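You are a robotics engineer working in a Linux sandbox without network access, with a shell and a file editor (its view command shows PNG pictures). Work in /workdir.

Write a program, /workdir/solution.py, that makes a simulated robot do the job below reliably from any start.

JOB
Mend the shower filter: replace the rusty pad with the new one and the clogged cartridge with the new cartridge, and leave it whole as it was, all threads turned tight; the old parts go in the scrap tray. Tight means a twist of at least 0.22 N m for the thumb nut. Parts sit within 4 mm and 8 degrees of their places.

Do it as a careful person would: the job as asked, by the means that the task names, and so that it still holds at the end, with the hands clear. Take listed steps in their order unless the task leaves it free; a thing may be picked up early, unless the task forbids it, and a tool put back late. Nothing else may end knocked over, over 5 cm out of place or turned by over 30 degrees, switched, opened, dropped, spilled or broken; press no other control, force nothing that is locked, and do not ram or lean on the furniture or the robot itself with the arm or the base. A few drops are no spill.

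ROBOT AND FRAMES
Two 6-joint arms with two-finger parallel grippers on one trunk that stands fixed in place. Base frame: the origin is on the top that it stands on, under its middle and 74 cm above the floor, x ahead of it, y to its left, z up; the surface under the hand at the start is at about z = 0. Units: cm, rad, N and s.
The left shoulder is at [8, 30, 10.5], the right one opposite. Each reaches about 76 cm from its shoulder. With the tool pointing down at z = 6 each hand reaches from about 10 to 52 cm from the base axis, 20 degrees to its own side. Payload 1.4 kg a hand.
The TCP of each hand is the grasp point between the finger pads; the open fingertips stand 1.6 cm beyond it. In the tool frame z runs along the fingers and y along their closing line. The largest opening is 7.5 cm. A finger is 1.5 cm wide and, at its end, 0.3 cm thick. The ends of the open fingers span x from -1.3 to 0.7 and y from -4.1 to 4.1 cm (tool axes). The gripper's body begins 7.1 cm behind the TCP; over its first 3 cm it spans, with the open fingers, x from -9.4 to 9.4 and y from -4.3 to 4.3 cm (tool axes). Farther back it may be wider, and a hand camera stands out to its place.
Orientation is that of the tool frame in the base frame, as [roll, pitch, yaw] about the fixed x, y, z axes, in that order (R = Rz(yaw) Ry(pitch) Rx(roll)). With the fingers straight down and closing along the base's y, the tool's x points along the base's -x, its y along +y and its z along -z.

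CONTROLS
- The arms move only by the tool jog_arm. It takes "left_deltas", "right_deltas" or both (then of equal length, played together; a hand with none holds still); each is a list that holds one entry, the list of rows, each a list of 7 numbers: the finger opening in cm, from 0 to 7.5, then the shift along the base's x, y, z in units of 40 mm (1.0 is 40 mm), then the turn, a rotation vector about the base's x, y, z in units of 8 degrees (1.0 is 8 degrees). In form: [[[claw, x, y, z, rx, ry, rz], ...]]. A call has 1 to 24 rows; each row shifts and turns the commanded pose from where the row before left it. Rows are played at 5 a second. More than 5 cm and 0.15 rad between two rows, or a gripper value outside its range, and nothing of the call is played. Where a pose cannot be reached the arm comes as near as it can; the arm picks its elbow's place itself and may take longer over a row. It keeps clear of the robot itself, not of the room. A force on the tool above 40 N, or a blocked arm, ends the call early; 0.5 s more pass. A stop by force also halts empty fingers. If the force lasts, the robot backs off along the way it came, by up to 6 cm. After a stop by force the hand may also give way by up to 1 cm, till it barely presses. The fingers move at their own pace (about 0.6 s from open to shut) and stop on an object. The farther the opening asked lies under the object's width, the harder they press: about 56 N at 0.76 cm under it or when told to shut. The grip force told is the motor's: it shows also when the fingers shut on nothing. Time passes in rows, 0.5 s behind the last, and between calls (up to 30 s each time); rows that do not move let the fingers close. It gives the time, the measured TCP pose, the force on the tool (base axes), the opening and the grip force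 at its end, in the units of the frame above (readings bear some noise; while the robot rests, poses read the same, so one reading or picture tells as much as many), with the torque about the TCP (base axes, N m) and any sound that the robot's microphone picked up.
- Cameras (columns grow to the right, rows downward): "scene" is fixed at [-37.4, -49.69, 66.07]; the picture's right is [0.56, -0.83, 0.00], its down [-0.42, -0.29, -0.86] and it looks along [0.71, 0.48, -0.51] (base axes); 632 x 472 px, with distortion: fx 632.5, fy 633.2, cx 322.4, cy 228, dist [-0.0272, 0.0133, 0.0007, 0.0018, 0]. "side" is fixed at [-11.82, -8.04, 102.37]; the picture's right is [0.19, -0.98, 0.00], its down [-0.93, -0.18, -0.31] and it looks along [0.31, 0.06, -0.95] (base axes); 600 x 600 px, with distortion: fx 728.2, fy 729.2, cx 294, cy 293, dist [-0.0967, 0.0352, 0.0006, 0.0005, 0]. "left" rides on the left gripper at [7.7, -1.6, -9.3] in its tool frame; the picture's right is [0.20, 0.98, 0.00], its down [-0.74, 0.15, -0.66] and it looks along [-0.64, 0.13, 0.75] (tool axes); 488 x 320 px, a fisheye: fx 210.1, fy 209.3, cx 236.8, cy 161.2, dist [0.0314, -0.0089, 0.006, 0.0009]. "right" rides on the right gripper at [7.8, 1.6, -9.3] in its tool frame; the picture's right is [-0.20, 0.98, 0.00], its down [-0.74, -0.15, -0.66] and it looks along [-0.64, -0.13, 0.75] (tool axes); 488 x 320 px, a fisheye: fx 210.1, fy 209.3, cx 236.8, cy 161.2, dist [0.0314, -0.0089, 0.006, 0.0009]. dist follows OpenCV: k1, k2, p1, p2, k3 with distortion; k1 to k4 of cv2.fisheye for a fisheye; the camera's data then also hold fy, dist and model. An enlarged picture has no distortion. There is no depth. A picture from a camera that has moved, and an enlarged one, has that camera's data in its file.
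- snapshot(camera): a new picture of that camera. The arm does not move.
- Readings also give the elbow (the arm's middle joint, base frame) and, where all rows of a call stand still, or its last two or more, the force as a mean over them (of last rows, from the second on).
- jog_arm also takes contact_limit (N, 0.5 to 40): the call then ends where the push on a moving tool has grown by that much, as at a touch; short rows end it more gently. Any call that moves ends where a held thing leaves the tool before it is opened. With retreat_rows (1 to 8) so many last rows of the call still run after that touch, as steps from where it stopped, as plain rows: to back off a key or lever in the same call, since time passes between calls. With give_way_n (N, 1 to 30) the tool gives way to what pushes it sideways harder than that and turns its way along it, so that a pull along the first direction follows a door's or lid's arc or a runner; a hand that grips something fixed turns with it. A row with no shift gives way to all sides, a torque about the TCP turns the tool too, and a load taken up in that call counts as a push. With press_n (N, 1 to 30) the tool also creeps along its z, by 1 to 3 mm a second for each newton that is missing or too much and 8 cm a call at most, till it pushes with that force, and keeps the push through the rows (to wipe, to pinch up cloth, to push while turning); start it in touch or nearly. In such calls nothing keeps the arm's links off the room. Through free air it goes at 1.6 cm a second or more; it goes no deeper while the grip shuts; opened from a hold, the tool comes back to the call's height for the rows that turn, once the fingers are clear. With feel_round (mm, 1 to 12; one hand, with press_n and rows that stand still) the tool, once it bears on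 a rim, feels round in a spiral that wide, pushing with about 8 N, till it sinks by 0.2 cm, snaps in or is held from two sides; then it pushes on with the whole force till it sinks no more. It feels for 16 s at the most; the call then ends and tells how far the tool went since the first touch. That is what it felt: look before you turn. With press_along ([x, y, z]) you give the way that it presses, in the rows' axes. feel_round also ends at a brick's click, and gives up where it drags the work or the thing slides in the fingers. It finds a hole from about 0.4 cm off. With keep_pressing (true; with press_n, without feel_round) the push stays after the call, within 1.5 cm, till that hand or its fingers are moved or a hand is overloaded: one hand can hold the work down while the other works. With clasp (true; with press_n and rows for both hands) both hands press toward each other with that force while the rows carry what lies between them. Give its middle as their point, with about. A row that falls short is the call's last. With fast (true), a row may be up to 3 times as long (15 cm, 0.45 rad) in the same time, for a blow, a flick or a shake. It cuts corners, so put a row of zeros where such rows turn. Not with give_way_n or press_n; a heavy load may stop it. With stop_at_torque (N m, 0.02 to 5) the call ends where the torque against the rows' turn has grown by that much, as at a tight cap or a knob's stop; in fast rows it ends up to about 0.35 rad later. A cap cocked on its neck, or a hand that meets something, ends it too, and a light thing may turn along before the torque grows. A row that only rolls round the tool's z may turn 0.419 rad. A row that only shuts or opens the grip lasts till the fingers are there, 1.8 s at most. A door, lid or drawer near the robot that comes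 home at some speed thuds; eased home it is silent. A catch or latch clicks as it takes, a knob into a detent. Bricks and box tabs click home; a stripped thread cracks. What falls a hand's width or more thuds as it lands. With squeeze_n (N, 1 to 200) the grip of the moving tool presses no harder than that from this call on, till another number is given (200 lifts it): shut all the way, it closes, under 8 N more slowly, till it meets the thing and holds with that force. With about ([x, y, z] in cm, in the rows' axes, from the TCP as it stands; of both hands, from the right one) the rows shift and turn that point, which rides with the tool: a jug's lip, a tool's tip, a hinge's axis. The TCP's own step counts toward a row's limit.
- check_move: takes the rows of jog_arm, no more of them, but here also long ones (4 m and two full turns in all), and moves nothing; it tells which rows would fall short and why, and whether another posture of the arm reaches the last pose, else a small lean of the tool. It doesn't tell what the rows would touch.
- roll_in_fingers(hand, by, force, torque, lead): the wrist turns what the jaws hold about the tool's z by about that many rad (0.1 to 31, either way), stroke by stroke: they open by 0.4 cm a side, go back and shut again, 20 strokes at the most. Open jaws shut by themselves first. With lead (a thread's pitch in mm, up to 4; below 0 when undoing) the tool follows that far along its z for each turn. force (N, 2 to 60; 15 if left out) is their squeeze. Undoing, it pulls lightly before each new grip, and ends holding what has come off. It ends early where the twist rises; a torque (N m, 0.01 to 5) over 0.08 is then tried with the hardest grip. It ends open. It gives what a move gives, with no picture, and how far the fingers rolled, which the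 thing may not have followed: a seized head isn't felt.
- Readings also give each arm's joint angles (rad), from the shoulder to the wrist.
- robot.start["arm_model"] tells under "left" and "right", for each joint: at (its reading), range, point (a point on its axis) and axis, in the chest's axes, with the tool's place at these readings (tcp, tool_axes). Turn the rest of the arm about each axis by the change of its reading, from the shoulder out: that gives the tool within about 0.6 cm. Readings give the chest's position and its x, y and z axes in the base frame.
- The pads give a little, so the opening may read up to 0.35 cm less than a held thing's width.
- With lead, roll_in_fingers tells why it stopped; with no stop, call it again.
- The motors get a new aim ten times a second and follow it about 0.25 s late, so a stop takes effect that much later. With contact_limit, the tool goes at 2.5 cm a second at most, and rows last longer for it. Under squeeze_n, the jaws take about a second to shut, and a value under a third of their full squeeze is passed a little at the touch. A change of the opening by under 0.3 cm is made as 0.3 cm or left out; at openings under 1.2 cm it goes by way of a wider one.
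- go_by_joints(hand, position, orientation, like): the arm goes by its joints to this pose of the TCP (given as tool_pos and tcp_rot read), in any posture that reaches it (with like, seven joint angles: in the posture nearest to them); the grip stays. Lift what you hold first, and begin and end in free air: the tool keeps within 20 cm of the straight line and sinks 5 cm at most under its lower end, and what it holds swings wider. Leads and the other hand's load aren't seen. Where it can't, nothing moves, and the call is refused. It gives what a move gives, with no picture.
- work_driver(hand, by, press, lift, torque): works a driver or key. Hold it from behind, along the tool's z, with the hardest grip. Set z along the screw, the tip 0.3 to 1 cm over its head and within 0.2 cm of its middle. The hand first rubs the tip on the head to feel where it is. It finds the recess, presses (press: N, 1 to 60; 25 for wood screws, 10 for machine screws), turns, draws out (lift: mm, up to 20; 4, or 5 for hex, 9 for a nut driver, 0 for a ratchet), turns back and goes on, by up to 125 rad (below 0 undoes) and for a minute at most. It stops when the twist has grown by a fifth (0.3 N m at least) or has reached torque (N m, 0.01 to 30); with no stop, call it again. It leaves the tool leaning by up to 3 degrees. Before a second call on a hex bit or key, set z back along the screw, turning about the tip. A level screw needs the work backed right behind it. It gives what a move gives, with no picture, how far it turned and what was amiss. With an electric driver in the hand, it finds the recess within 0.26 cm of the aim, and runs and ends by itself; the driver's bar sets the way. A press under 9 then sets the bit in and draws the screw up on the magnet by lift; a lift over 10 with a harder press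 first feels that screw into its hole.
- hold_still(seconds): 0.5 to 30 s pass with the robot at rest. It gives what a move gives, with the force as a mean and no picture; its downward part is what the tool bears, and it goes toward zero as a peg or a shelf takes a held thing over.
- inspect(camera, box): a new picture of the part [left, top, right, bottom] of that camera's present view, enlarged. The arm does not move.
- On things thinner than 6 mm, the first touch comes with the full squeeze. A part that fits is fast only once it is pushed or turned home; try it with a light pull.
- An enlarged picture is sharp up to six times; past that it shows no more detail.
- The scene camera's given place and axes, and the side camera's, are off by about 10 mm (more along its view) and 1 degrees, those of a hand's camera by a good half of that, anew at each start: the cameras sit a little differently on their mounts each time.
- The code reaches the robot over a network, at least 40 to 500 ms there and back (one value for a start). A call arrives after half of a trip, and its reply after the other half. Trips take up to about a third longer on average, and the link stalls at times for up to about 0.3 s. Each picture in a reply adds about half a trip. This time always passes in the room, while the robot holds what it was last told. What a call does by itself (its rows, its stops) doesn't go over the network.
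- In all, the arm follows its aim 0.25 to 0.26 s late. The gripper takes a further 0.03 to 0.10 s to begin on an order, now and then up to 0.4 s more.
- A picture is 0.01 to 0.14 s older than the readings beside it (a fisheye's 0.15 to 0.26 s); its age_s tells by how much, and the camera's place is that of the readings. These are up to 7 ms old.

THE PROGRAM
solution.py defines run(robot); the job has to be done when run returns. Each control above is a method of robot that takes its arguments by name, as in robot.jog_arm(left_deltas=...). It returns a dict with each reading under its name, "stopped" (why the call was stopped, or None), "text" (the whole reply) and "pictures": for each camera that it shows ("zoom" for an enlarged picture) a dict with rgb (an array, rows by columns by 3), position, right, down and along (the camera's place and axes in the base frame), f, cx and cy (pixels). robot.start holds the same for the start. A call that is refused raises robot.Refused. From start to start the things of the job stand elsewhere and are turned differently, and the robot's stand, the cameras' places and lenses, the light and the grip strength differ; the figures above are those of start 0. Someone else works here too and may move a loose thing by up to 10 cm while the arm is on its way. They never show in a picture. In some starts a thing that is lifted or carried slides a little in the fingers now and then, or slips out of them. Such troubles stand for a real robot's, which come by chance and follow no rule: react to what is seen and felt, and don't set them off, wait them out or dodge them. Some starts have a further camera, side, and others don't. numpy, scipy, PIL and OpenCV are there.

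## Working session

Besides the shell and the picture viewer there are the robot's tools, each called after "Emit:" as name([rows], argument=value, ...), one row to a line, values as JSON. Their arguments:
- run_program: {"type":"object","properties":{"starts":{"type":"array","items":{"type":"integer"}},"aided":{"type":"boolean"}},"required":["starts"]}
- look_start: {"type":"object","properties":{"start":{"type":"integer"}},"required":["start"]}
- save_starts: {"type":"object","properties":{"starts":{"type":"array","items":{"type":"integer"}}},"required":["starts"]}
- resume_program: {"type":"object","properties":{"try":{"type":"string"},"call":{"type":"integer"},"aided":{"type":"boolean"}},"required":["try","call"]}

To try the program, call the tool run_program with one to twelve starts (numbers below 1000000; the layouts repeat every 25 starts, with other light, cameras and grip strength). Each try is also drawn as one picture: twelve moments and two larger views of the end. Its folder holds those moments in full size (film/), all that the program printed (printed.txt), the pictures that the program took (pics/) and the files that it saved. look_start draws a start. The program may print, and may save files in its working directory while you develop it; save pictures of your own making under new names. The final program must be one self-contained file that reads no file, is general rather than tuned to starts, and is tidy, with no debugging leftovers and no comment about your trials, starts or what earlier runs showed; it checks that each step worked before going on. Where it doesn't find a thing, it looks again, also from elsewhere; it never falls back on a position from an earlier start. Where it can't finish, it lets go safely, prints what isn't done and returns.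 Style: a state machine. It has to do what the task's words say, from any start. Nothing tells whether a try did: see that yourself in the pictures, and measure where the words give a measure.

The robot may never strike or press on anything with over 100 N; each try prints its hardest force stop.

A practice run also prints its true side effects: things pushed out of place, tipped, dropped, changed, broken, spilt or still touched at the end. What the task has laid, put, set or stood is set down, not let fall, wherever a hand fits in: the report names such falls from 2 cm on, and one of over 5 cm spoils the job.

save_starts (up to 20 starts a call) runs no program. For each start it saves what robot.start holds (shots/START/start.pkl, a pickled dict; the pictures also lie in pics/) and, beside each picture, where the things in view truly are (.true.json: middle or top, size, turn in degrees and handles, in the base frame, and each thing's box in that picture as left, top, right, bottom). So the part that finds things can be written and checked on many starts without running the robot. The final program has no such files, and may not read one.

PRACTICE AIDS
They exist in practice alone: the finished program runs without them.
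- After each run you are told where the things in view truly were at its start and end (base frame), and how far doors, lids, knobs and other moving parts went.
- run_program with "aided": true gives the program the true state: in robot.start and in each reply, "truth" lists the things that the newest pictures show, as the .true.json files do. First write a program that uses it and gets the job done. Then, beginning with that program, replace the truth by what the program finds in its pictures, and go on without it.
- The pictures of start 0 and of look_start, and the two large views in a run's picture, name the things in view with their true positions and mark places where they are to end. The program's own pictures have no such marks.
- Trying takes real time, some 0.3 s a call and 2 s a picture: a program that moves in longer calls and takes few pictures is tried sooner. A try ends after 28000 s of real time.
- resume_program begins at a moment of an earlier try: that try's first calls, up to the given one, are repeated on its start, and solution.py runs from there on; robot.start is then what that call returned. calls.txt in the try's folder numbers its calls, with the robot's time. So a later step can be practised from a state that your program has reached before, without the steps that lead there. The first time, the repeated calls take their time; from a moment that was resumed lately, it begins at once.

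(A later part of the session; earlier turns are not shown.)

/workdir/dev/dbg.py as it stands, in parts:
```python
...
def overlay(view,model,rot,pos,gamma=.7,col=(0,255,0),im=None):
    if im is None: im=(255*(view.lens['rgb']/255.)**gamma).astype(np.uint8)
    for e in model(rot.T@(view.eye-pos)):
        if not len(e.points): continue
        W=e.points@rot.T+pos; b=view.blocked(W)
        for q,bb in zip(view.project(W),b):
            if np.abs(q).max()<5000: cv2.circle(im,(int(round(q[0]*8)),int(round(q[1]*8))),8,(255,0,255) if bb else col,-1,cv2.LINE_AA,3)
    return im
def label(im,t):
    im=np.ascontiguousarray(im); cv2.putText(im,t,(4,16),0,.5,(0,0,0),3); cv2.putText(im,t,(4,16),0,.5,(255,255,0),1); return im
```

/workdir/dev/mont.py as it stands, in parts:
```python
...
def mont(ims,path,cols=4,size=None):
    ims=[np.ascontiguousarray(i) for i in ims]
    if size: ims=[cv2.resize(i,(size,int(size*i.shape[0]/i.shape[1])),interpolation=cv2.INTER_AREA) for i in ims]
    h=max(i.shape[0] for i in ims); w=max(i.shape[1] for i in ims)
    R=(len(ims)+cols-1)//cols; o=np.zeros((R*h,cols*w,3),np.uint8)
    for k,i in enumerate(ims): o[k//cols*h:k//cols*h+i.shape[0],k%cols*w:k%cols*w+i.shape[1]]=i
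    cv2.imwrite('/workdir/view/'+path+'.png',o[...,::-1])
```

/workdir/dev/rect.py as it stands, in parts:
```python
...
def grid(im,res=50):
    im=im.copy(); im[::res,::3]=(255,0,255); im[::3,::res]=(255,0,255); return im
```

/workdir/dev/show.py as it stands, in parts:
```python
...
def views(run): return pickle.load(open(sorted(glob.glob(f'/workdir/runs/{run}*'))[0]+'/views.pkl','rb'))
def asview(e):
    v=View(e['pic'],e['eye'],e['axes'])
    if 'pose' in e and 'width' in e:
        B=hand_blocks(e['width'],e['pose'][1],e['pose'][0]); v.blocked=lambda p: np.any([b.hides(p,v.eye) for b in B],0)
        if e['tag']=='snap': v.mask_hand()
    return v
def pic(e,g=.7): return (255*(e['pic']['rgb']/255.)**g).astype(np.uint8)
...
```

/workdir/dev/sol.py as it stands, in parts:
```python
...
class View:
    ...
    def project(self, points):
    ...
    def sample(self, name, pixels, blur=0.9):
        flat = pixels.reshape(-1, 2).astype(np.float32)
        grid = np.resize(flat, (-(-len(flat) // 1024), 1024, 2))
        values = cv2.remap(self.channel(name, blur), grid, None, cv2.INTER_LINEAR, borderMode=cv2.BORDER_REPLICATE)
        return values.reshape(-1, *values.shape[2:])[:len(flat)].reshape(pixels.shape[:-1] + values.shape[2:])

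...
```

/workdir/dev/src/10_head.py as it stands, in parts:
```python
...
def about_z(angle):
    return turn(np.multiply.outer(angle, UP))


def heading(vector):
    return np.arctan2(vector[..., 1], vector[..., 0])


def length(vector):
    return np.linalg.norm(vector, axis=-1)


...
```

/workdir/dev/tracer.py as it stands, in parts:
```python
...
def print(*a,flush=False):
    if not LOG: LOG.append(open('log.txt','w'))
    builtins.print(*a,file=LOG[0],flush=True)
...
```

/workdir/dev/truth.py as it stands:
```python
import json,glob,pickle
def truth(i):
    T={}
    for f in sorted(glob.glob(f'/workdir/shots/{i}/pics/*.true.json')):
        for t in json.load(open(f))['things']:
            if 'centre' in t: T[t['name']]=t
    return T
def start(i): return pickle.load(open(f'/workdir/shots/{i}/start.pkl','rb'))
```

```bash
cd /workdir/runs; for s in 0 3 10; do grep -A3 "\] screw" 029_start$s/log.txt | grep -v TEXT | cut -c1-200 | head -3; grep "swings" 029_start$s/log.txt | cut -c1-1100; done; grep -h "hand . .* pad" 029_start*/log.txt | cut -c1-120; python3 - <<'E'
import sys; sys.path.insert(0,'/workdir/dev')
from truth import *
T=truth(0)
for k,v in T.items(): print(k,{a:b for a,b in v.items() if a not in('name','box')})
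E
```

```text
[569 t912 real1123 cpu19] screw
   STOP r 622 stopped in row 17 (right hand): the torque grew by the amount asked; the commanded pose is now the measured one (58,30,18,-43,-26)
   STOP r 719 stopped in row 8 (right hand): the torque grew by the amount asked; the commanded pose is now the measured one (57,30,18,7,-26)
   swings 104/0.00/0.00 105/-0.03/-0.05 105/-0.09/-0.03 104/-0.08/-0.04 104/-0.02/-0.04 104/-0.08/-0.03 104/-0.04/-0.05 104/-0.03/-0.05 105/-0.10/-0.06 104/-0.02/0.02 104/-0.08/-0.12 104/-0.00/-0.08 105/-0.02/-0.04 104/-0.03/0.02 105/-0.04/-0.06 106/-0.00/0.00 106/-0.01/-0.03 104/-0.07/-0.08 106/-0.03/-0.04 105/0.01/-0.05 104/0.43/-0.02 -59/0.89/0.03  | true [23.4 -4.9 18. ] tilt 1
   swings -45/-0.08/0.06 -90/-0.02/0.04 -89/0.07/0.05 -89/0.07/0.05 -89/0.04/0.01 -88/0.05/0.05 -89/0.07/0.08 -89/0.05/0.07 -88/0.06/0.04 -90/0.00/0.06 -88/-0.00/0.02! -2/0.08/0.06 -3/0.02/0.05 -3/0.03/0.03 -3/0.00/0.06 -3/-0.02/0.07 -3/0.00/0.05 -3/0.01/0.06 -3/-0.00/0.09 -3/0.02/0.04 -3/0.01/0.05 -3/-0.02/0.08 -3/0.01/0.04 -3/0.01/0.04 -3/-0.00/0.07 -3/-0.02/0.07 -3/-0.02/0.03 -3/0.01/0.07 -3/-0.04/0.04 -3/-0.01/0.04 -3/-0.03/0.03 -3/-0.00/0.07 -3/0.01/0.08 -3/-0.00/0.04 -3/0.01/0.06 -2/-0.01/0.07 -3/-0.00/0.06 -3/0.01/0.06 -4/-0.00/0.02 -2/-0.00/0.08 -3/-0.00/0.08 -3/-0.00/0.07 -89/0.01/0.04 -89/0.11/0.02 -89/0.06/0.06 -89/-0.03/0.06 -88/-0.06/0.09 -89/0.09/0.06 -89/0.05/0.05 -89/0.03/0.05 -89/-0.01/0.07 -90/0.02/0.11 -89/0.04/0.06 -88/0.05/0.01 -38/0.06/0.02! -2/0.09/0.26 -3/-0.00/0.28 -2/-0.00/0.24 -2/0.00/0.32 -3/0.00/0.38 -2/0.00/0.44 -3/0.01/0.53 -3/-0.00/0.64 0/-0.02/0.13  | true [23.5 -5.  16. ] tilt 0
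[589 t1020 real1210 cpu20] screw
   STOP l 679 stopped in row 10 (left hand): the torque grew by the amount asked; the commanded pose is now the measured one (-65,38,18,12,-26)
   look l thumb nut v104 1.00/71 at [22.65 -4.84 15.16] moved [-0.05  0.03  0.06]  | true [23.5 -5.  16. ] tilt 0 err [-0.85  0.16  0.06]
   swings 120/-0.02/-0.03 119/0.02/-0.04 120/0.02/-0.06 119/0.04/-0.05 120/0.03/-0.06 119/-0.01/-0.11 120/-0.01/-0.04 119/0.02/-0.07 120/0.03/-0.04 120/-0.01/-0.04 120/0.11/-0.08 121/0.03/-0.01 120/0.05/-0.03 121/0.15/0.02 120/0.15/-0.02 120/0.13/-0.06 119/0.06/-0.03 120/0.38/0.00 -60/0.69/-0.04  | true [23.4 -5.  17.7] tilt 0
   swings -61/-0.08/0.04 -120/-0.07/0.07 -119/-0.16/0.03 -120/-0.21/0.01 -120/-0.18/0.01 -120/-0.04/0.04 -120/-0.10/0.02 -120/-0.06/-0.03 -120/-0.14/0.00 -119/-0.12/0.05 -120/-0.13/0.04 -120/-0.19/0.06 -119/-0.14/0.05 -120/-0.10/0.03 -120/-0.06/-0.01 -119/-0.04/-0.04 -120/-0.12/0.05 -120/-0.07/0.02 -48/0.02/-0.09! -2/-0.04/0.22 -2/0.02/0.24 -3/0.00/0.43 -2/-0.00/0.42 -3/0.01/0.50 -3/0.01/0.32 -4/-0.01/0.26 -4/0.01/0.13 -3/-0.01/0.21 -2/0.01/0.36 -2/0.01/0.51 -2/-0.00/0.53 0/-0.02/0.09  | true [23.5 -5.  16. ] tilt 0
[632 t1148 real1381 cpu25] screw
   STOP r 806 stopped in row 7 (right hand): the torque grew by the amount asked; the commanded pose is now the measured one (67,32,18,20,-25)
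   look r thumb nut v116 0.90/72 at [18.14 -0.07 15.23] moved [-0.06  0.02  0.13]  | true [18.5  0.  16. ] tilt 0 err [-0.36 -0.07  0.13]
   swings 75/-0.03/-0.05 74/-0.04/0.02 74/-0.01/-0.08 75/-0.10/0.02 74/-0.05/-0.10 75/-0.05/-0.04 74/-0.05/-0.02 74/-0.03/-0.03 74/-0.03/-0.04 74/-0.13/-0.02 75/-0.06/0.03 73/-0.15/-0.06 74/-0.03/-0.01 74/-0.17/-0.05 75/-0.04/0.00 75/0.03/-0.05 76/0.01/-0.01 75/-0.13/-0.06 75/-0.19/0.01 75/-0.16/-0.02 76/-0.00/0.02 75/-0.13/0.01 75/0.00/0.01 75/-0.13/-0.02 76/-0.01/-0.01 76/0.06/-0.02 76/-0.17/0.03 75/-0.12/-0.04 75/-0.16/-0.03 75/0.54/-0.05 -59/0.93/0.04  | true [18.8 -0.1 18.2] tilt 1
   swings -16/-0.11/0.01 -59/0.06/0.04 -58/0.12/0.05 -59/0.11/0.05 -59/0.17/0.03 -59/0.15/-0.02 -60/0.00/0.05 -59/0.16/0.08 -60/0.15/0.05 -58/0.15/0.04 -59/0.11/0.05 -59/0.15/0.02 -59/0.13/0.06 -59/0.16/0.06 -58/0.16/0.04 -59/0.11/0.09 -59/0.15/0.04 -59/0.16/0.06 -59/0.16/0.02 -60/0.15/0.03 -59/0.15/0.03 -59/0.14/0.07 -58/0.14/0.04 -59/0.16/0.04 -58/0.14/0.03 -59/0.12/-0.01 -59/0.16/0.02 -59/0.13/-0.01 -59/0.14/0.00 -59/0.13/0.01 -59/0.17/0.02 -58/0.13/0.10 -59/0.12/0.02 -59/0.16/0.08 -59/0.16/0.01 -58/0.14/0.05 -59/0.10/0.08 -25/0.13/-0.12! -1/0.18/0.26 -3/-0.00/0.40 -3/-0.02/0.48 -3/0.00/0.58 -3/0.00/0.51 -0/-0.03/0.02  | true [18.5  0.  16. ] tilt 0
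   hand l rusty pad v63 0.98/61 shift [-0.41 -0.02 -0.09] turn [1.1  0.08] w 3.43  | true [30.2 40.9  4.9] tilt 1 err [-
   hand l rusty pad v68 0.89/61 shift [ 0.08 -0.01 -0.03] turn [1.28 1.23] w 3.38  | true [23.6 15.2  6.2] tilt 1 err [-
   hand r new pad v72 0.98/60 shift [ 0.12  0.07 -0.23] turn [ 0.84 -1.26] w 3.15  | true [28.2 -2.8 18.5] tilt 1 err [-
   hand r new pad v73 1.00/60 shift [-0.01  0.03  0.02] turn [0.9  0.22] w 3.15  | true [23.3 -5.  17.3] tilt 2 err [-1.
   hand r new pad v74 0.98/60 shift [0.   0.01 0.  ] turn [ 0.42 -0.12] w 3.15  | true [23.2 -5.  17.9] tilt 2 err [-1.0
   hand r new pad v75 0.98/60 shift [-0.    0.01  0.01] turn [0.38 0.07] w 3.15  | true [23.5 -5.  17.1] tilt 2 err [-1.
   hand l rusty pad v79 0.97/64 shift [-0.28 -0.02  0.03] turn [ 1.88 -0.92] w 3.39  | true [19.  10.5  4.9] tilt 1 err 
   hand l rusty pad v84 0.83/64 shift [ 0.06 -0.09 -0.03] turn [-0.63  0.01] w 3.53  | true [22.4 31.6  6.1] tilt 2 err 
   hand r new pad v88 0.95/58 shift [ 0.01  0.   -0.32] turn [-0.74 -2.73] w 3.39  | true [14.8 -3.1 18.3] tilt 2 err [-
   hand r new pad v89 0.96/57 shift [-0.01 -0.01  0.01] turn [-0.37  0.21] w 3.39  | true [18.5  0.  16.7] tilt 3 err [-
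   hand l rusty pad v54 0.95/59 shift [ 0.04 -0.02 -0.08] turn [0.6  0.19] w 3.46  | true [42.1 34.   5.1] tilt 0 err [-
   hand l rusty pad v59 0.90/62 shift [-0.04 -0.03 -0.17] turn [ 0.01 -0.28] w 3.46  | true [23.1 27.3  6.4] tilt 1 err 
   hand r new pad v64 0.73/55 shift [-0.12  0.09  0.06] turn [0.17 0.74] w 3.27  | true [ 21.6 -34.9   4.9] tilt 1 err [
   hand r new pad v68 0.78/55 shift [-0.03  0.03 -0.1 ] turn [-1.85  1.46] w 3.12  | true [ 23.  -10.   18.4] tilt 1 err
   hand r new pad v69 0.78/55 shift [ 0.01 -0.03 -0.02] turn [-0.57 -0.04] w 3.12  | true [23.4 -5.  17.1] tilt 1 err [-
   hand r new pad v70 0.84/55 shift [-0.01 -0.01 -0.  ] turn [-0.48  0.29] w 3.12  | true [23.4 -5.1 17.9] tilt 2 err [-
   hand r new pad v71 0.77/56 shift [-0.06  0.    0.09] turn [-0.36  0.95] w 3.17  | true [23.5 -5.  16.7] tilt 2 err [-
new pad {'centre': [16.3, -15.0, 1.0], 'size': [4.3, 4.3, 2.0], 'yaw': -114.0, 'tilt': 0, 'foot_top_z': [0.0, 2.0]}
new cartridge {'centre': [31.5, -27.7, 3.0], 'size': [4.4, 4.4, 6.0], 'yaw': -142.0, 'tilt': 0, 'foot_top_z': [0.0, 6.0]}
spreader disc {'centre': [23.5, -5.0, 12.6], 'size': [4.5, 4.5, 1.2], 'yaw': -90.0, 'tilt': 0, 'foot_top_z': [12.0, 13.2]}
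filter bell {'centre': [23.5, -5.0, 9.1], 'size': [5.8, 5.8, 10.2], 'yaw': -90.0, 'tilt': 0, 'foot_top_z': [4.0, 14.2]}
sealing ring {'centre': [23.5, -5.0, 14.6], 'size': [2.6, 2.6, 0.9], 'yaw': -90.0, 'tilt': 0, 'foot_top_z': [14.2, 15.1]}
thumb nut {'centre': [23.5, -5.0, 16.0], 'size': [3.6, 3.6, 1.8], 'yaw': -90.0, 'tilt': 0, 'foot_top_z': [15.1, 16.9]}
rusty pad {'centre': [23.5, -5.0, 5.0], 'size': [4.3, 4.3, 2.0], 'yaw': -90.0, 'tilt': 0, 'foot_top_z': [4.0, 6.0]}
clogged cartridge {'centre': [23.5, -5.0, 9.0], 'size': [4.4, 4.4, 6.0], 'yaw': -90.0, 'tilt': 0, 'foot_top_z': [6.0, 12.0]}
scrap tray {'centre': [26.6, 14.3, 1.5], 'size': [15.0, 15.0, 3.0], 'yaw': -93.0, 'tilt': 0, 'foot_top_z': [0.0, 3.0]}
leaflet {'centre': [49.4, 1.1, 13.3], 'size': [42.0, 19.3, 26.5], 'yaw': -93.0, 'tilt': 0, 'foot_top_z': [0.0, 26.5]}
```

```bash
cd /workdir/runs; for s in 0 10; do awk '/\] take new pad/{p=1} /\] screw/{p=0} p' 029_start$s/log.txt | grep -E "take|sink|touch|look|held_by" | sed 's/| true.*err/err/' | cut -c1-135; done
```

```text
[362 t633 real764 cpu16] take new pad right table>rod [22.35 -4.61  4.  ] tilt -20
   look r new pad v70 1.00/64 at [ 15.3  -14.23   0.29] moved [0.53 0.69 0.15]  err [-1.    0.77  0.29]
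   look r new pad v71 1.00/64 at [ 15.4  -14.13   0.2 ] moved [ 0.1   0.11 -0.09]  err [-0.9   0.87  0.2 ]
   sink -1.26 did [-0.12  0.01 -0.57] base-rod [-0.11  0.1  16.14] F [ 0.22 -0.07  2.29]
   sink -1.37 did [ 0.04  0.12 -0.86] base-rod [ 0.06  0.16 15.96] F [ 1.15 -0.43  3.15]
   sink -2.50 did [-0.19  0.17 -1.46] base-rod [-0.11  0.45 14.51] F [ 1.2 -3.   9. ]
   sink -2.50 did [-0.04  0.03 -0.35] base-rod [-0.14  0.6  14.18] F [ 1.6 -8.4 18.4]
   sink -2.50 did [-0.01  0.39 -4.22] base-rod [-0.19  0.93  9.96] F [-1.2  0.   3.8]
   sink -2.50 did [ 0.06  0.1  -2.84] base-rod [-0.15  1.01  7.11] F [-0.3  0.5  5. ]
   sink -1.81 did [ 0.02  0.05 -1.79] base-rod [-0.14  1.05  5.32] F [-1.   0.5  4.6]
   touch True base [22.12 -3.41  3.4 ] F [-2.  -3.6 11. ]
   look r new pad v76 0.69/64 at [22.25 -4.55  4.11] moved [-0.1   0.06  0.11]  err [-1.25  0.45  0.11]
[404 t688 real830 cpu17] take new cartridge right table>rod [22.35 -4.61  6.  ] tilt 25
   look r new cartridge v77 0.04/93 NONE  | true [ 24.5 -28.4   3. ] tilt 0
   look r new cartridge v79 0.95/81 at [ 22.88 -28.14  -0.13] moved [-0.03  0.21 -0.13]  err [-1.62  0.26 -0.13]
[412 t697 real840 cpu17] take new cartridge right table>rod [22.35 -4.61  6.  ] tilt 25
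   look r new cartridge v80 0.86/95 at [ 23.2  -27.93   0.21] moved [0.32 0.22 0.33]  err [-1.3   0.47  0.21]
   look r new cartridge v81 0.84/94 at [ 23.37 -27.91   0.23] moved [0.17 0.01 0.02]  err [-1.13  0.49  0.23]
   sink -1.24 did [ 0.01  0.03 -1.34] base-rod [ 0.02  0.01 15.35] F [1.13 1.03 0.35]
   sink -2.50 did [ 0.06  0.06 -2.5 ] base-rod [ 0.09  0.08 12.84] F [ 1.4  0.8 -0.1]
   sink -2.50 did [ 0.03  0.04 -2.41] base-rod [ 0.12  0.14 10.43] F [1.7 0.5 0. ]
   sink -2.50 did [-0.01  0.02 -2.36] base-rod [0.14 0.2  8.08] F [ 1.5  1.6 -0.1]
   sink -0.78 did [ 0.01  0.   -0.73] base-rod [0.15 0.2  7.35] F [-0.1  1.8  0.6]
   touch True base [22.6  -4.2   6.15] F [ 0.5 -0.4  6.7]
   look r new cartridge v84 0.79/91 at [22.28 -4.55  5.96] moved [-0.07  0.06 -0.04]  err [-1.32  0.35 -0.04]
[445 t739 real893 cpu18] take spreader disc left table>rod [22.35 -4.61 12.  ] tilt 25
   look l spreader disc v85 0.82/71 at [22.02 31.58  0.14] moved [-0.06 -0.03 -0.03]  err [-1.28  0.38  0.14]
   look l spreader disc v86 0.86/71 at [22.05 31.55  0.08] moved [ 0.03 -0.04 -0.06]  err [-1.25  0.35  0.08]
   sink -1.33 did [ 0.03  0.02 -1.42] base-rod [ 0.02  0.07 15.35] F [ 0.56 -1.58  0.92]
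   sink -2.06 did [-0.03 -0.04 -2.06] base-rod [-0.02  0.04 13.31] F [ 0.5 -1.3  0.8]
   touch True base [22.35 -4.63 12.19] F [ 1.  -1.6  1.3]
   look l spreader disc v89 0.82/72 at [22.4  -4.57 11.99] moved [ 0.05  0.04 -0.01]  err [-1.1   0.33 -0.01]
[474 t779 real931 cpu18] take filter bell right table>rod [22.35 -4.61  4.  ] tilt 30
   look r filter bell v90 0.67/69 at [ 43.07 -38.75  -0.04] moved [ 0.17 -0.02  0.12]  err [-1.33 -0.05 -0.04]
   look r filter bell v91 0.80/69 at [ 43.2  -38.81   0.02] moved [ 0.13 -0.06  0.06]  err [-1.2  -0.11  0.02]
   sink -1.25 did [ 0.    0.01 -1.33] base-rod [-0.05  0.02 12.27] F [0.9  1.05 0.06]
   sink -1.38 did [ 0.03  0.06 -1.34] base-rod [0.03 0.15 5.69] F [ 0.12  0.76 -0.25]
   touch True base [22.5  -4.16  4.25] F [-0.2  0.2  0.9]
   look r filter bell v93 0.44/52 NONE  | true [23.5 -5.1  9.1] tilt 0
[509 t832 real1022 cpu19] take sealing ring left table>rod [22.35 -4.61 14.2 ] tilt 25
   look l sealing ring v94 0.87/71 at [32.79 31.61 -0.14] moved [-0.04 -0.   -0.01]  err [-1.21  0.41 -0.19]
   look l sealing ring v95 0.87/71 at [32.84 31.55 -0.25] moved [ 0.05 -0.05 -0.12]  err [-1.16  0.35 -0.3 ]
   sink -1.20 did [-0.03  0.02 -1.08] base-rod [-0.05 -0.01 15.57] F [ 0.95 -1.33  0.74]
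   touch True base [22.36 -4.71 14.34] F [ 0.6 -1.1  2.7]
   look l sealing ring v98 0.87/71 at [22.34 -4.66 14.12] moved [-0.01 -0.05 -0.08]  err [-1.06  0.34 -0.13]
[536 t867 real1064 cpu19] take thumb nut right table>rod [22.35 -4.61 15.1 ] tilt 25
   look r thumb nut v99 0.82/71 at [ 21.82 -38.54   0.43] moved [ 0.07 -0.02  0.08]  err [-1.28  0.36  0.43]
   look r thumb nut v100 0.88/72 at [ 21.95 -38.58   0.45] moved [ 0.13 -0.04  0.02]  err [-1.15  0.32  0.45]
   sink -1.19 did [ 0.02  0.09 -0.64] base-rod [ 0.03  0.06 16.  ] F [ 0.6  -0.09  3.76]
   sink -1.10 did [-0.01  0.07 -0.56] base-rod [ 0.    0.07 16.  ] F [1.24 1.08 3.42]
   held_by_rod True base [ 0.02  0.07 15.98]
[440 t840 real998 cpu22] take new pad right table>rod [18.2  -0.09  4.  ] tilt -20
   look r new pad v86 0.95/64 at [ 26.89 -35.84  -0.08] moved [ 0.05  0.21 -0.03]  err [-0.51  0.06 -0.08]
   look r new pad v87 1.00/64 at [ 27.26 -36.    -0.17] moved [ 0.37 -0.16 -0.09]  err [-0.14 -0.1  -0.17]
   sink -1.35 did [ 0.07  0.04 -1.21] base-rod [ 0.05  0.04 15.6 ] F [1.12 0.69 0.58]
   sink -2.50 did [ 0.05  0.07 -2.  ] base-rod [ 0.11  0.16 13.62] F [0.3 1.9 0.8]
   sink -2.50 did [-0.04  0.15 -2.24] base-rod [ 0.07  0.34 11.38] F [-0.9 -1.1  1.3]
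   sink -2.50 did [ 0.06  0.11 -2.78] base-rod [0.11 0.46 8.6 ] F [-0.8  0.6  0.6]
   sink -2.50 did [ 0.01  0.09 -2.04] base-rod [0.12 0.57 6.56] F [ 1.2 -0.5  3.2]
   sink -1.26 did [-0.03  0.09 -1.06] base-rod [0.08 0.67 5.5 ] F [ 0.4 -0.6  3.9]
   touch True base [18.29  0.75  3.28] F [ 1.  -2.3  7.5]
   look r new pad v90 0.70/64 at [18.21  0.04  4.21] moved [0.01 0.13 0.21]  err [-0.29  0.04  0.21]
[477 t900 real1078 cpu22] take new cartridge left table>rod [18.2  -0.09  6.  ] tilt 25
   look l new cartridge v91 0.89/90 at [ 20.88 -18.2    0.09] moved [0.09 0.35 0.22]  err [-0.52  0.1   0.09]
   look l new cartridge v92 0.88/95 at [ 20.81 -18.3    0.33] moved [-0.07 -0.1   0.24]  err [-0.59 -0.    0.33]
   sink -1.20 did [ 0.03 -0.11 -1.43] base-rod [ 0.01 -0.03 15.23] F [ 0.37 -0.98  0.29]
   sink -2.50 did [-0.04  0.03 -2.43] base-rod [-0.04  0.03 12.8 ] F [-0.4 -1.2  0.1]
   sink -2.50 did [-0.    0.08 -2.54] base-rod [-0.04  0.12 10.26] F [ 0.1 -0.6  0.8]
   sink -2.50 did [-0.03 -0.02 -2.51] base-rod [-0.07  0.12  7.75] F [-0.1 -0.8 -0.8]
   touch True base [18.1  -0.06  6.03] F [-0.3 -0.7  1.6]
   look l new cartridge v95 0.80/92 at [18.22 -0.26  5.99] moved [ 0.02 -0.17 -0.01]  err [-0.28 -0.16 -0.01]
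[512 t958 real1152 cpu23] take spreader disc left table>rod [18.2  -0.09 12.  ] tilt 25
   look l spreader disc v96 0.83/70 at [39.46 42.15 -0.41] moved [-0.09 -0.04 -0.17]  err [-1.04 -0.45 -0.41]
   look l spreader disc v97 0.77/70 at [39.51 42.1  -0.42] moved [ 0.05 -0.05 -0.01]  err [-0.99 -0.5  -0.42]
   sink -1.23 did [ 0.04  0.01 -1.26] base-rod [ 0.    0.04 15.42] F [ 0.37 -1.04  0.39]
   sink -2.12 did [-0.05 -0.01 -2.01] base-rod [-0.06  0.04 13.41] F [-0.7 -0.4  0.1]
   touch True base [18.12 -0.09 12.22] F [-0.8 -0.6  2.3]
   look l spreader disc v100 0.79/70 at [18.22 -0.16 12.05] moved [ 0.02 -0.07  0.05]  err [-0.38 -0.06  0.05]
[540 t1003 real1206 cpu23] take filter bell left table>rod [18.2  -0.09  4.  ] tilt 30
   look l filter bell v101 0.68/69 at [43.14 24.62 -0.66] moved [-0.22 -0.04 -0.19]  err [-0.96  0.02 -0.66]
   look l filter bell v102 0.67/69 at [43.09 24.45 -0.64] moved [-0.05 -0.18  0.03]  err [-1.01 -0.15 -0.64]
   sink -1.02 did [-0.01  0.04 -0.96] base-rod [-0.08  0.06 12.4 ] F [ 0.52 -0.97  0.21]
   sink -1.18 did [-0.    0.04 -1.02] base-rod [-0.    0.06  5.81] F [ 0.3  -0.59 -0.37]
   touch True base [18.21 -0.16  4.1 ] F [-1.6  1.8  4.4]
   look l filter bell v104 0.57/49 at [18.13  0.17  4.49] moved [-0.07  0.26  0.49]  err [-0.47  0.17  0.49]
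[574 t1058 real1270 cpu24] take sealing ring left table>rod [18.2  -0.09 14.2 ] tilt 25
   look l sealing ring v105 0.89/72 at [29.32 13.93 -0.29] moved [-0.05  0.13 -0.06]  err [-0.98 -0.17 -0.34]
   look l sealing ring v106 0.88/72 at [29.33 13.96 -0.36] moved [ 0.01  0.03 -0.07]  err [-0.97 -0.14 -0.41]
   sink -1.47 did [-0.03  0.01 -1.68] base-rod [-0.01 -0.03 15.24] F [ 0.14 -0.68  0.6 ]
   touch True base [18.11 -0.07 14.41] F [ 0.6 -1.5  2.4]
   look l sealing ring v109 0.85/71 at [18.19 -0.25 14.19] moved [-0.01 -0.16 -0.01]  err [-0.31 -0.15 -0.06]
[599 t1093 real1315 cpu24] take thumb nut right table>rod [18.2  -0.09 15.1 ] tilt 25
   look r thumb nut v110 0.89/72 at [21.98 17.32  0.44] moved [-0.02 -0.16  0.06]  err [-0.82  0.12  0.44]
   look r thumb nut v111 0.94/71 at [21.91 17.58  0.48] moved [-0.07  0.26  0.04]  err [-0.89  0.38  0.48]
   sink -1.30 did [ 0.03  0.13 -0.2 ] base-rod [ 0.08  0.23 16.56] F [0.01 0.05 3.68]
   sink -1.25 did [-0.07 -0.02 -0.6 ] base-rod [-0.08 -0.03 16.11] F [-0.52  0.3   3.79]
   held_by_rod True base [-0.07 -0.02 16.07]
```

```bash
cd /workdir/dev; grep -h "hand . thumb nut\|look . thumb nut" ../runs/029_start*/log.txt | sed 's/| true.*err/err/' | cut -c1-135; cat show.py | head -30
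```

```text
   hand r thumb nut v48 0.86/63 shift [0.06 0.08 0.07] turn [ 0.01 -1.12] w 3.38  err [-1.24  0.42  0.38]
   look r thumb nut v49 0.77/71 at [ 21.75 -38.51   0.35] moved [-0.15  0.01 -0.08]  err [-1.35  0.39  0.35]
   look r thumb nut v99 0.82/71 at [ 21.82 -38.54   0.43] moved [ 0.07 -0.02  0.08]  err [-1.28  0.36  0.43]
   look r thumb nut v100 0.88/72 at [ 21.95 -38.58   0.45] moved [ 0.13 -0.04  0.02]  err [-1.15  0.32  0.45]
   hand r thumb nut v101 0.90/61 shift [-0.01  0.07  0.01] turn [-0.09 -1.37] w 3.38  err [-1.19  0.35  0.17]
   hand r thumb nut v102 0.84/61 shift [0.01 0.01 0.01] turn [ 0.2  -0.66] w 3.38  err [-1.13  0.45  0.21]
   hand r thumb nut v103 0.86/63 shift [ 0.06  0.   -0.01] turn [-0.03 -1.83] w 3.38  err [-1.23  0.36  0.06]
   hand r thumb nut v104 0.84/63 shift [0.01 0.   0.  ] turn [ 0.09 -0.58] w 3.38  err [-1.15  0.46  0.2 ]
   look r thumb nut v105 0.87/71 at [22.36 -4.63 15.17] moved [ 0.01 -0.02  0.07]  err [-1.14  0.37  0.07]
   hand r thumb nut v64 0.92/63 shift [-0.09  0.07  0.34] turn [-0.12 -1.13] w 3.5  err [-1.    0.02  0.24]
   look r thumb nut v65 0.92/71 at [22.   17.48  0.38] moved [ 0.05 -0.06 -0.08]  err [-0.8   0.28  0.38]
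   look r thumb nut v110 0.89/72 at [21.98 17.32  0.44] moved [-0.02 -0.16  0.06]  err [-0.82  0.12  0.44]
   look r thumb nut v111 0.94/71 at [21.91 17.58  0.48] moved [-0.07  0.26  0.04]  err [-0.89  0.38  0.48]
   hand r thumb nut v112 0.97/65 shift [ 0.12  0.04 -0.1 ] turn [-0.79 -0.23] w 3.5  err [-0.42 -0.06  0.38]
   hand r thumb nut v113 0.95/65 shift [ 0.01 -0.   -0.01] turn [-0.04  0.23] w 3.5  err [-0.43 -0.18  0.25]
   hand r thumb nut v114 0.92/65 shift [ 0. -0. -0.] turn [-0.02  0.02] w 3.5  err [-0.35 -0.08  0.12]
   hand r thumb nut v115 0.91/66 shift [ 0.01 -0.01 -0.02] turn [-0.2  -0.32] w 3.5  err [-0.38 -0.13  0.29]
   look r thumb nut v116 0.90/72 at [18.14 -0.07 15.23] moved [-0.06  0.02  0.13]  err [-0.36 -0.07  0.13]
   hand l thumb nut v33 0.85/59 shift [ 0.02 -0.03  0.04] turn [-0.06 -1.08] w 3.38  err [ 0.91  0.38 -0.17]
   look l thumb nut v34 0.87/71 at [43.36 13.73  0.03] moved [ 0.24 -0.13  0.16]  err [1.06 0.23 0.03]
   hand l thumb nut v39 0.98/61 shift [-0.14 -0.04 -0.09] turn [ 0.83 -0.78] w 3.38  err [-1.7   0.39  0.14]
   look l thumb nut v40 0.99/72 at [25.78 10.24  0.06] moved [ 0.02  0.04 -0.13]  err [-1.72  0.44  0.06]
   look l thumb nut v100 0.99/71 at [25.78 10.25  0.12] moved [0.   0.01 0.06]  err [-1.72  0.45  0.12]
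   look l thumb nut v101 0.99/72 at [25.75 10.21  0.21] moved [-0.04 -0.03  0.09]  err [-1.75  0.41  0.21]
   hand l thumb nut v102 0.92/61 shift [ 0.04 -0.06  0.01] turn [ 0.18 -1.05] w 3.38  err [-0.85  0.36 -0.09]
   hand l thumb nut v103 0.87/61 shift [ 0.   -0.    0.01] turn [-0.11 -0.73] w 3.38  err [-0.81  0.15  0.09]
   look l thumb nut v104 1.00/71 at [22.65 -4.84 15.16] moved [-0.05  0.03  0.06]  err [-0.85  0.16  0.06]
import sys,glob; from harness import *; from sol import *; from mont import mont
def views(run): return pickle.load(open(sorted(glob.glob(f'/workdir/runs/{run}*'))[0]+'/views.pkl','rb'))
def asview(e):
    v=View(e['pic'],e['eye'],e['axes'])
    if 'pose' in e and 'width' in e:
        B=hand_blocks(e['width'],e['pose'][1],e['pose'][0]); v.blocked=lambda p: np.any([b.hides(p,v.eye) for b in B],0)
        if e['tag']=='snap': v.mask_hand()
    return v
def pic(e,g=.7): return (255*(e['pic']['rgb']/255.)**g).astype(np.uint8)
if __name__=='__main__':
    V=views(sys.argv[1]); sel=eval('V[%s]'%sys.argv[2]) if len(sys.argv)>2 else V
    mont([label(overlay(asview(e),whole_filter_model,e['fit'].rot,e['fit'].pos) if e['tag']=='filter' else pic(e),e['tag']) for e in sel],'a',int(sys.argv[3]) if len(sys.argv)>3 else 4,int(sys.argv[4]) if len(sys.argv)>4 else 320)
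```

```bash
cd /workdir/dev; cat dbg.py mont.py | head -50; grep -h "look . filter bell" ../runs/029_start{0,3,10}/log.txt | cut -c1-60; cat > b1.py <<'E'
from show import *
ims=[]
for run,idx in (('029_start0',93),('029_start3',None),('029_start10',104)):
    V=views(run)
    if idx is None: idx=[i for i,e in enumerate(V) if e['tag']=='at filter bell'][-1]
    e=V[idx]; ims.append(label(pic(e),run))
    i=[i for i,e in enumerate(V) if e['tag']=='at new cartridge'][-1]; ims.append(label(pic(V[i]),run))
mont(ims,'a',3,420)
E
python3 b1.py
```

```text
import numpy as np, cv2
def overlay(view,model,rot,pos,gamma=.7,col=(0,255,0),im=None):
    if im is None: im=(255*(view.lens['rgb']/255.)**gamma).astype(np.uint8)
    for e in model(rot.T@(view.eye-pos)):
        if not len(e.points): continue
        W=e.points@rot.T+pos; b=view.blocked(W)
        for q,bb in zip(view.project(W),b):
            if np.abs(q).max()<5000: cv2.circle(im,(int(round(q[0]*8)),int(round(q[1]*8))),8,(255,0,255) if bb else col,-1,cv2.LINE_AA,3)
    return im
def label(im,t):
    im=np.ascontiguousarray(im); cv2.putText(im,t,(4,16),0,.5,(0,0,0),3); cv2.putText(im,t,(4,16),0,.5,(255,255,0),1); return im
import cv2,numpy as np
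def mont(ims,path,cols=4,size=None):
    ims=[np.ascontiguousarray(i) for i in ims]
    if size: ims=[cv2.resize(i,(size,int(size*i.shape[0]/i.shape[1])),interpolation=cv2.INTER_AREA) for i in ims]
    h=max(i.shape[0] for i in ims); w=max(i.shape[1] for i in ims)
    R=(len(ims)+cols-1)//cols; o=np.zeros((R*h,cols*w,3),np.uint8)
    for k,i in enumerate(ims): o[k//cols*h:k//cols*h+i.shape[0],k%cols*w:k%cols*w+i.shape[1]]=i
    cv2.imwrite('/workdir/view/'+path+'.png',o[...,::-1])
   look r filter bell v55 0.70/69 at [ 42.89 -38.73  -0.16] 
   look r filter bell v90 0.67/69 at [ 43.07 -38.75  -0.04] 
   look r filter bell v91 0.80/69 at [ 43.2  -38.81   0.02] 
   look r filter bell v93 0.44/52 NONE  | true [23.5 -5.1  9
   look l filter bell v46 0.67/69 at [39.87 17.42 -0.18] mov
   look l filter bell v83 0.70/69 at [39.98 17.37 -0.04] mov
   look l filter bell v84 0.52/69 NONE  | true [41.6 16.5  5
   look r filter bell v90 0.67/67 at [40.29 17.31 -0.01] mov
   look l filter bell v91 0.74/69 at [39.96 17.37 -0.01] mov
   look l filter bell v92 0.74/69 at [39.86 17.39  0.06] mov
   look l filter bell v94 0.31/55 NONE  | true [23.5 -5.   9
   look l filter bell v71 0.70/69 at [43.36 24.66 -0.47] mov
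   look l filter bell v101 0.68/69 at [43.14 24.62 -0.66] mo
   look l filter bell v102 0.67/69 at [43.09 24.45 -0.64] mo
   look l filter bell v104 0.57/49 at [18.13  0.17  4.49] mo
```

View /workdir/view/a.png

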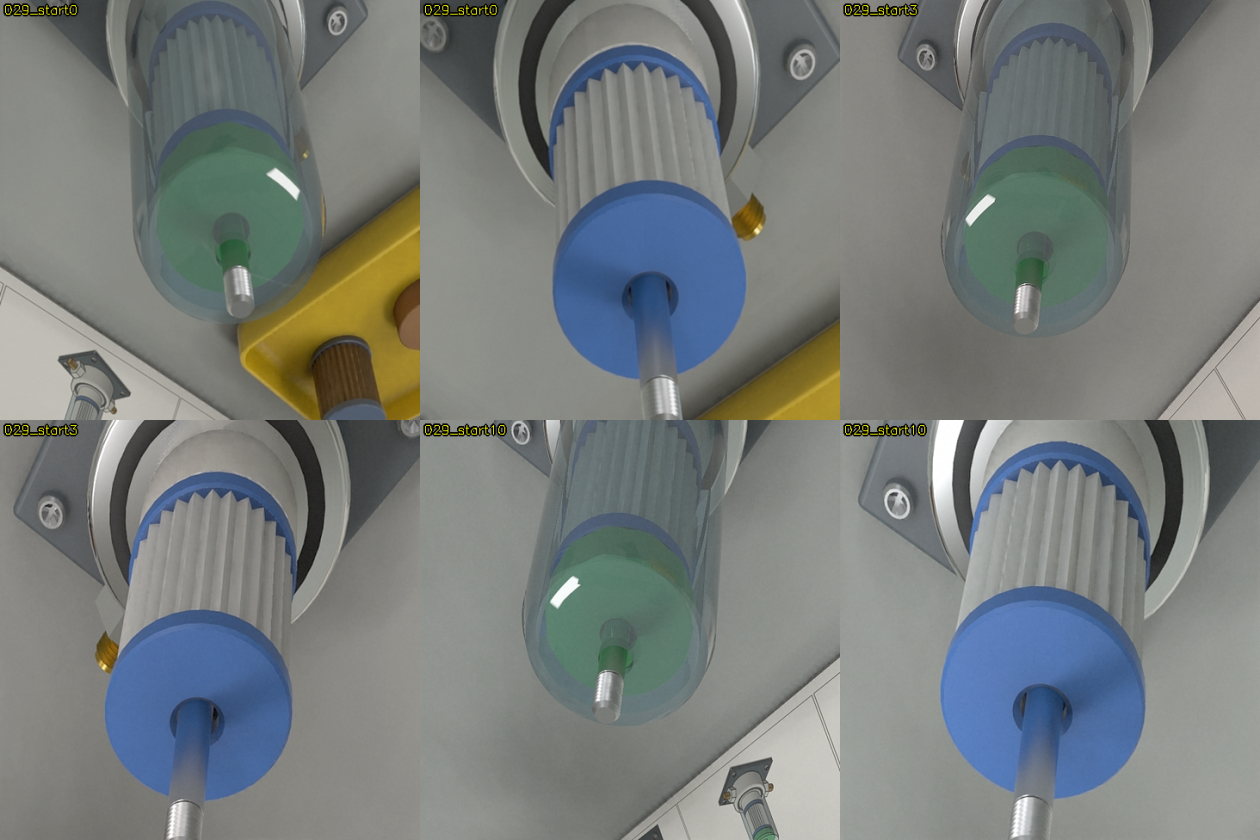

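```bash
cd /workdir/dev; cat > b2.py <<'E'
from show import *
ims=[]
for run,idx in (('029_start3',83),('029_start3',84),('029_start0',90),('029_start0',91),('029_start10',101),('029_start10',102)):
    e=views(run)[idx]; v=asview(e); ims.append(label(overlay(v,bell_model,e['rot'],e['pos']),run+' %d'%idx))
mont(ims,'a',3,420)
E
python3 b2.py; grep -B3 -A12 "v84" ../runs/029_start3/log.txt | cut -c1-170
```

```text
   look r spreader disc v82 0.76/70 at [22.73 -4.75 12.04] moved [0.03 0.12 0.04]  | true [23.6 -5.  12.6] tilt 0 err [-0.87  0.25  0.04]
[480 t856 real1018 cpu18] take filter bell left table>rod [22.7  -4.88  4.  ] tilt 30
   look l filter bell v83 0.70/69 at [39.98 17.37 -0.04] moved [ 0.1  -0.05  0.15]  | true [41.6 16.5  5.1] tilt 0 err [-1.62  0.87 -0.04]
   look l filter bell v84 0.52/69 NONE  | true [41.6 16.5  5.1] tilt 0
[491 t874 real1033 cpu19] find
   snap l (-27,30,16,-3,-20) v85
   snap l (14,38,15,-69,-33) v86
   snap l (20,16,16,-21,-25) v87
   snap r (35,34,15,2,-23) v88
   snap r (71,44,23,-13,-34) v89
   look r filter bell v90 0.67/67 at [40.29 17.31 -0.01] moved [ 0.11  0.18 -0.01]  | true [41.6 16.5  5.1] tilt 0 err [-1.31  0.81 -0.01]
[503 t893 real1052 cpu19] take filter bell left table>rod [22.7  -4.88  4.  ] tilt 30
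   look l filter bell v91 0.74/69 at [39.96 17.37 -0.01] moved [-0.33  0.07  0.01]  | true [41.6 16.5  5.1] tilt 0 err [-1.64  0.87 -0.01]
   look l filter bell v92 0.74/69 at [39.86 17.39  0.06] moved [-0.1   0.02  0.07]  | true [41.6 16.5  5.1] tilt 0 err [-1.74  0.89  0.06]
[515 t914 real1072 cpu19] lift
[517 t917 real1076 cpu19] thread
```

View /workdir/view/a.png

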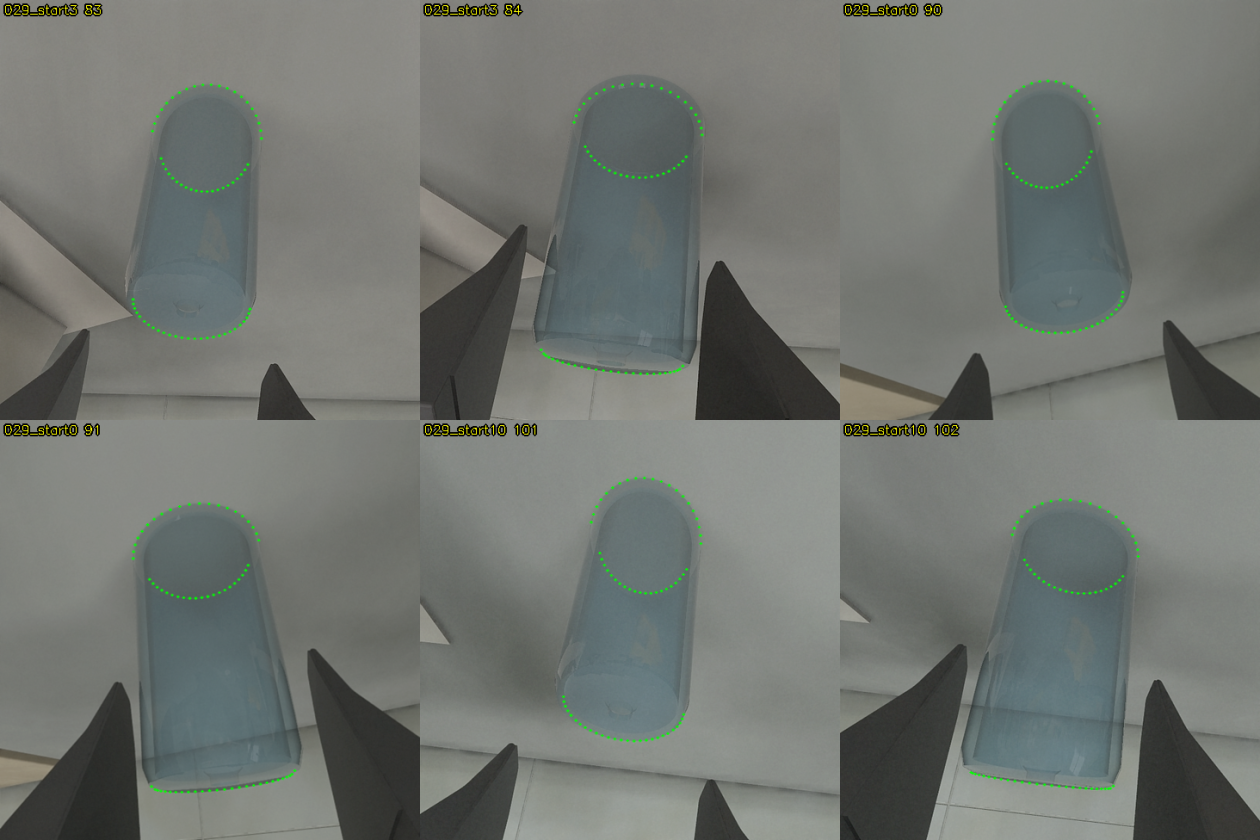

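```bash
cd /workdir/dev; cat > b3.py <<'E'
from show import *
import matplotlib; matplotlib.use('Agg'); import matplotlib.pyplot as plt
S=[('029_start3',83),('029_start3',91),('029_start3',92),('029_start0',90),('029_start0',91),('029_start10',101),('029_start10',102),('029_start3',90),('029_start0',93),('029_start10',104),('029_start3',94)]
fig,ax=plt.subplots(2,4,figsize=(16,8))
R=np.arange(1.8,3.6,0.02)
for run,idx in S:
    e=views(run)[idx]; v=asview(e); pos=e['pos'] if e['base'][2]<3 else e['base']; eye=v.eye-pos
    for row,ch in enumerate(('tint','dark')):
        prof=lambda f: [v.sample(ch,v.project(f(r)+pos)).mean() for r in R]
        def side(r):
            return np.vstack([np.linspace(0,1,12)[:,None]*[0,0,6]+[0,0,2]+r*about_z(heading(eye)+s*np.arccos(r/length(eye[:2])))[:,0] for s in(-1,1)])
        for col,f in enumerate((lambda r: rim(r,0,eye,48,True)[0],lambda r: rim(r,0,eye,48,False)[0],side,lambda r: rim(r,10.15,eye,48,False)[0])):
            p=np.array(prof(f)); ax[row,col].plot(R,p-p[-1],'-' if e['base'][2]<3 else ':'); ax[row,col].set_title(ch+' '+['near','far','side','top'][col]); ax[row,col].grid(True)
plt.tight_layout(); plt.savefig('/workdir/view/a.png',dpi=75)
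E
python3 b3.py
```

```text
Traceback (most recent call last):
  File "/workdir/dev/b3.py", line 2, in <module>
    import matplotlib; matplotlib.use('Agg'); import matplotlib.pyplot as plt
    ^^^^^^^^^^^^^^^^^
ModuleNotFoundError: No module named 'matplotlib'
```

View /workdir/view/a.png

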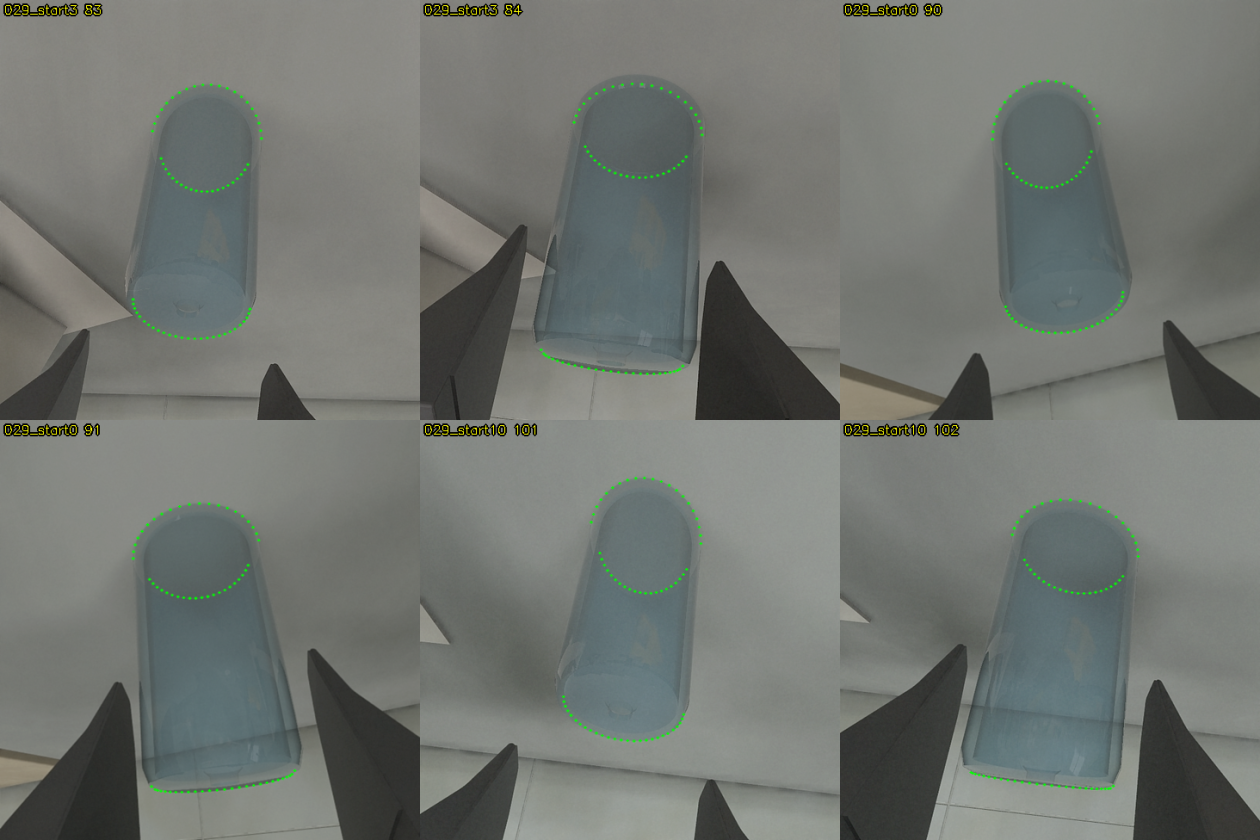

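```bash
cd /workdir/dev; cat > b3.py <<'E'
from show import *
S=[('029_start3',83),('029_start3',92),('029_start0',90),('029_start0',91),('029_start10',101),('029_start3',90),('029_start0',93),('029_start10',104),('029_start3',94)]
R=np.arange(2.1,3.35,0.1)
print(R)
for ch in ('tint','dark'):
  for name in ('near','far','side','top'):
    print(ch,name); rows=[]
    for run,idx in S:
        e=views(run)[idx]; v=asview(e); pos=e['pos'] if e['base'][2]<3 else e['base']; eye=v.eye-pos
        def side(r): return np.vstack([np.linspace(0,1,12)[:,None]*[0,0,4]+[0,0,4]+r*about_z(heading(eye)+s*np.arccos(r/length(eye[:2])))[:,0] for s in(-1,1)])
        f={'near':lambda r: rim(r,0,eye,48,True)[0],'far':lambda r: rim(r,0,eye,48,False)[0],'side':side,'top':lambda r: rim(r,10.15,eye,48,False)[0]}[name]
        p=np.array([v.sample(ch,v.project(f(r)+pos)).mean() for r in R]); rows.append(p-p[-1])
    rows=np.array(rows); print('  table',np.round(rows[:6].mean(0)).astype(int),'sd',np.round(rows[:6].std(0).mean(),1)); 
    if name in('side','top'): print('  rod  ',np.round(rows[6:].mean(0)).astype(int))
E
python3 b3.py
```

```text
[2.1 2.2 2.3 2.4 2.5 2.6 2.7 2.8 2.9 3.  3.1 3.2 3.3]
tint near
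  table [17 17 16 16 16 11  9  8  5  1  0  0  0] sd 0.8
tint far
  table [-3 -3 -3 -3 -1  0  0  0  1  2  1  1  0] sd 0.5
tint side
  table [26 24 21 19 17 15 13  9  4  1  0  0  0] sd 1.4
  rod   [24 21 16 14 12 10  8  5  2  0  0  0  0]
tint top
  table [14 13 11 10  7  4  2  1  0  0  0  0  0] sd 1.6
  rod   [36 33 31 27 20 11  3  2  2  1  1  0  0]
dark near
  table [30 31 31 30 25 22 20 18 13  3  1  0  0] sd 2.2
dark far
  table [0 0 0 1 2 2 2 2 2 2 2 1 0] sd 0.9
dark side
  table [16 18 20 20 15 14 16 16  5 -3 -2 -1  0] sd 5.3
  rod   [27 27 31 30 26 26 24 18  8  2  1  0  0]
dark top
  table [19 19 19 18 14  9  5  3  2  1  1  0  0] sd 6.4
  rod   [13 12 12 13 13 10  5  4  3  2  1  1  0]
```

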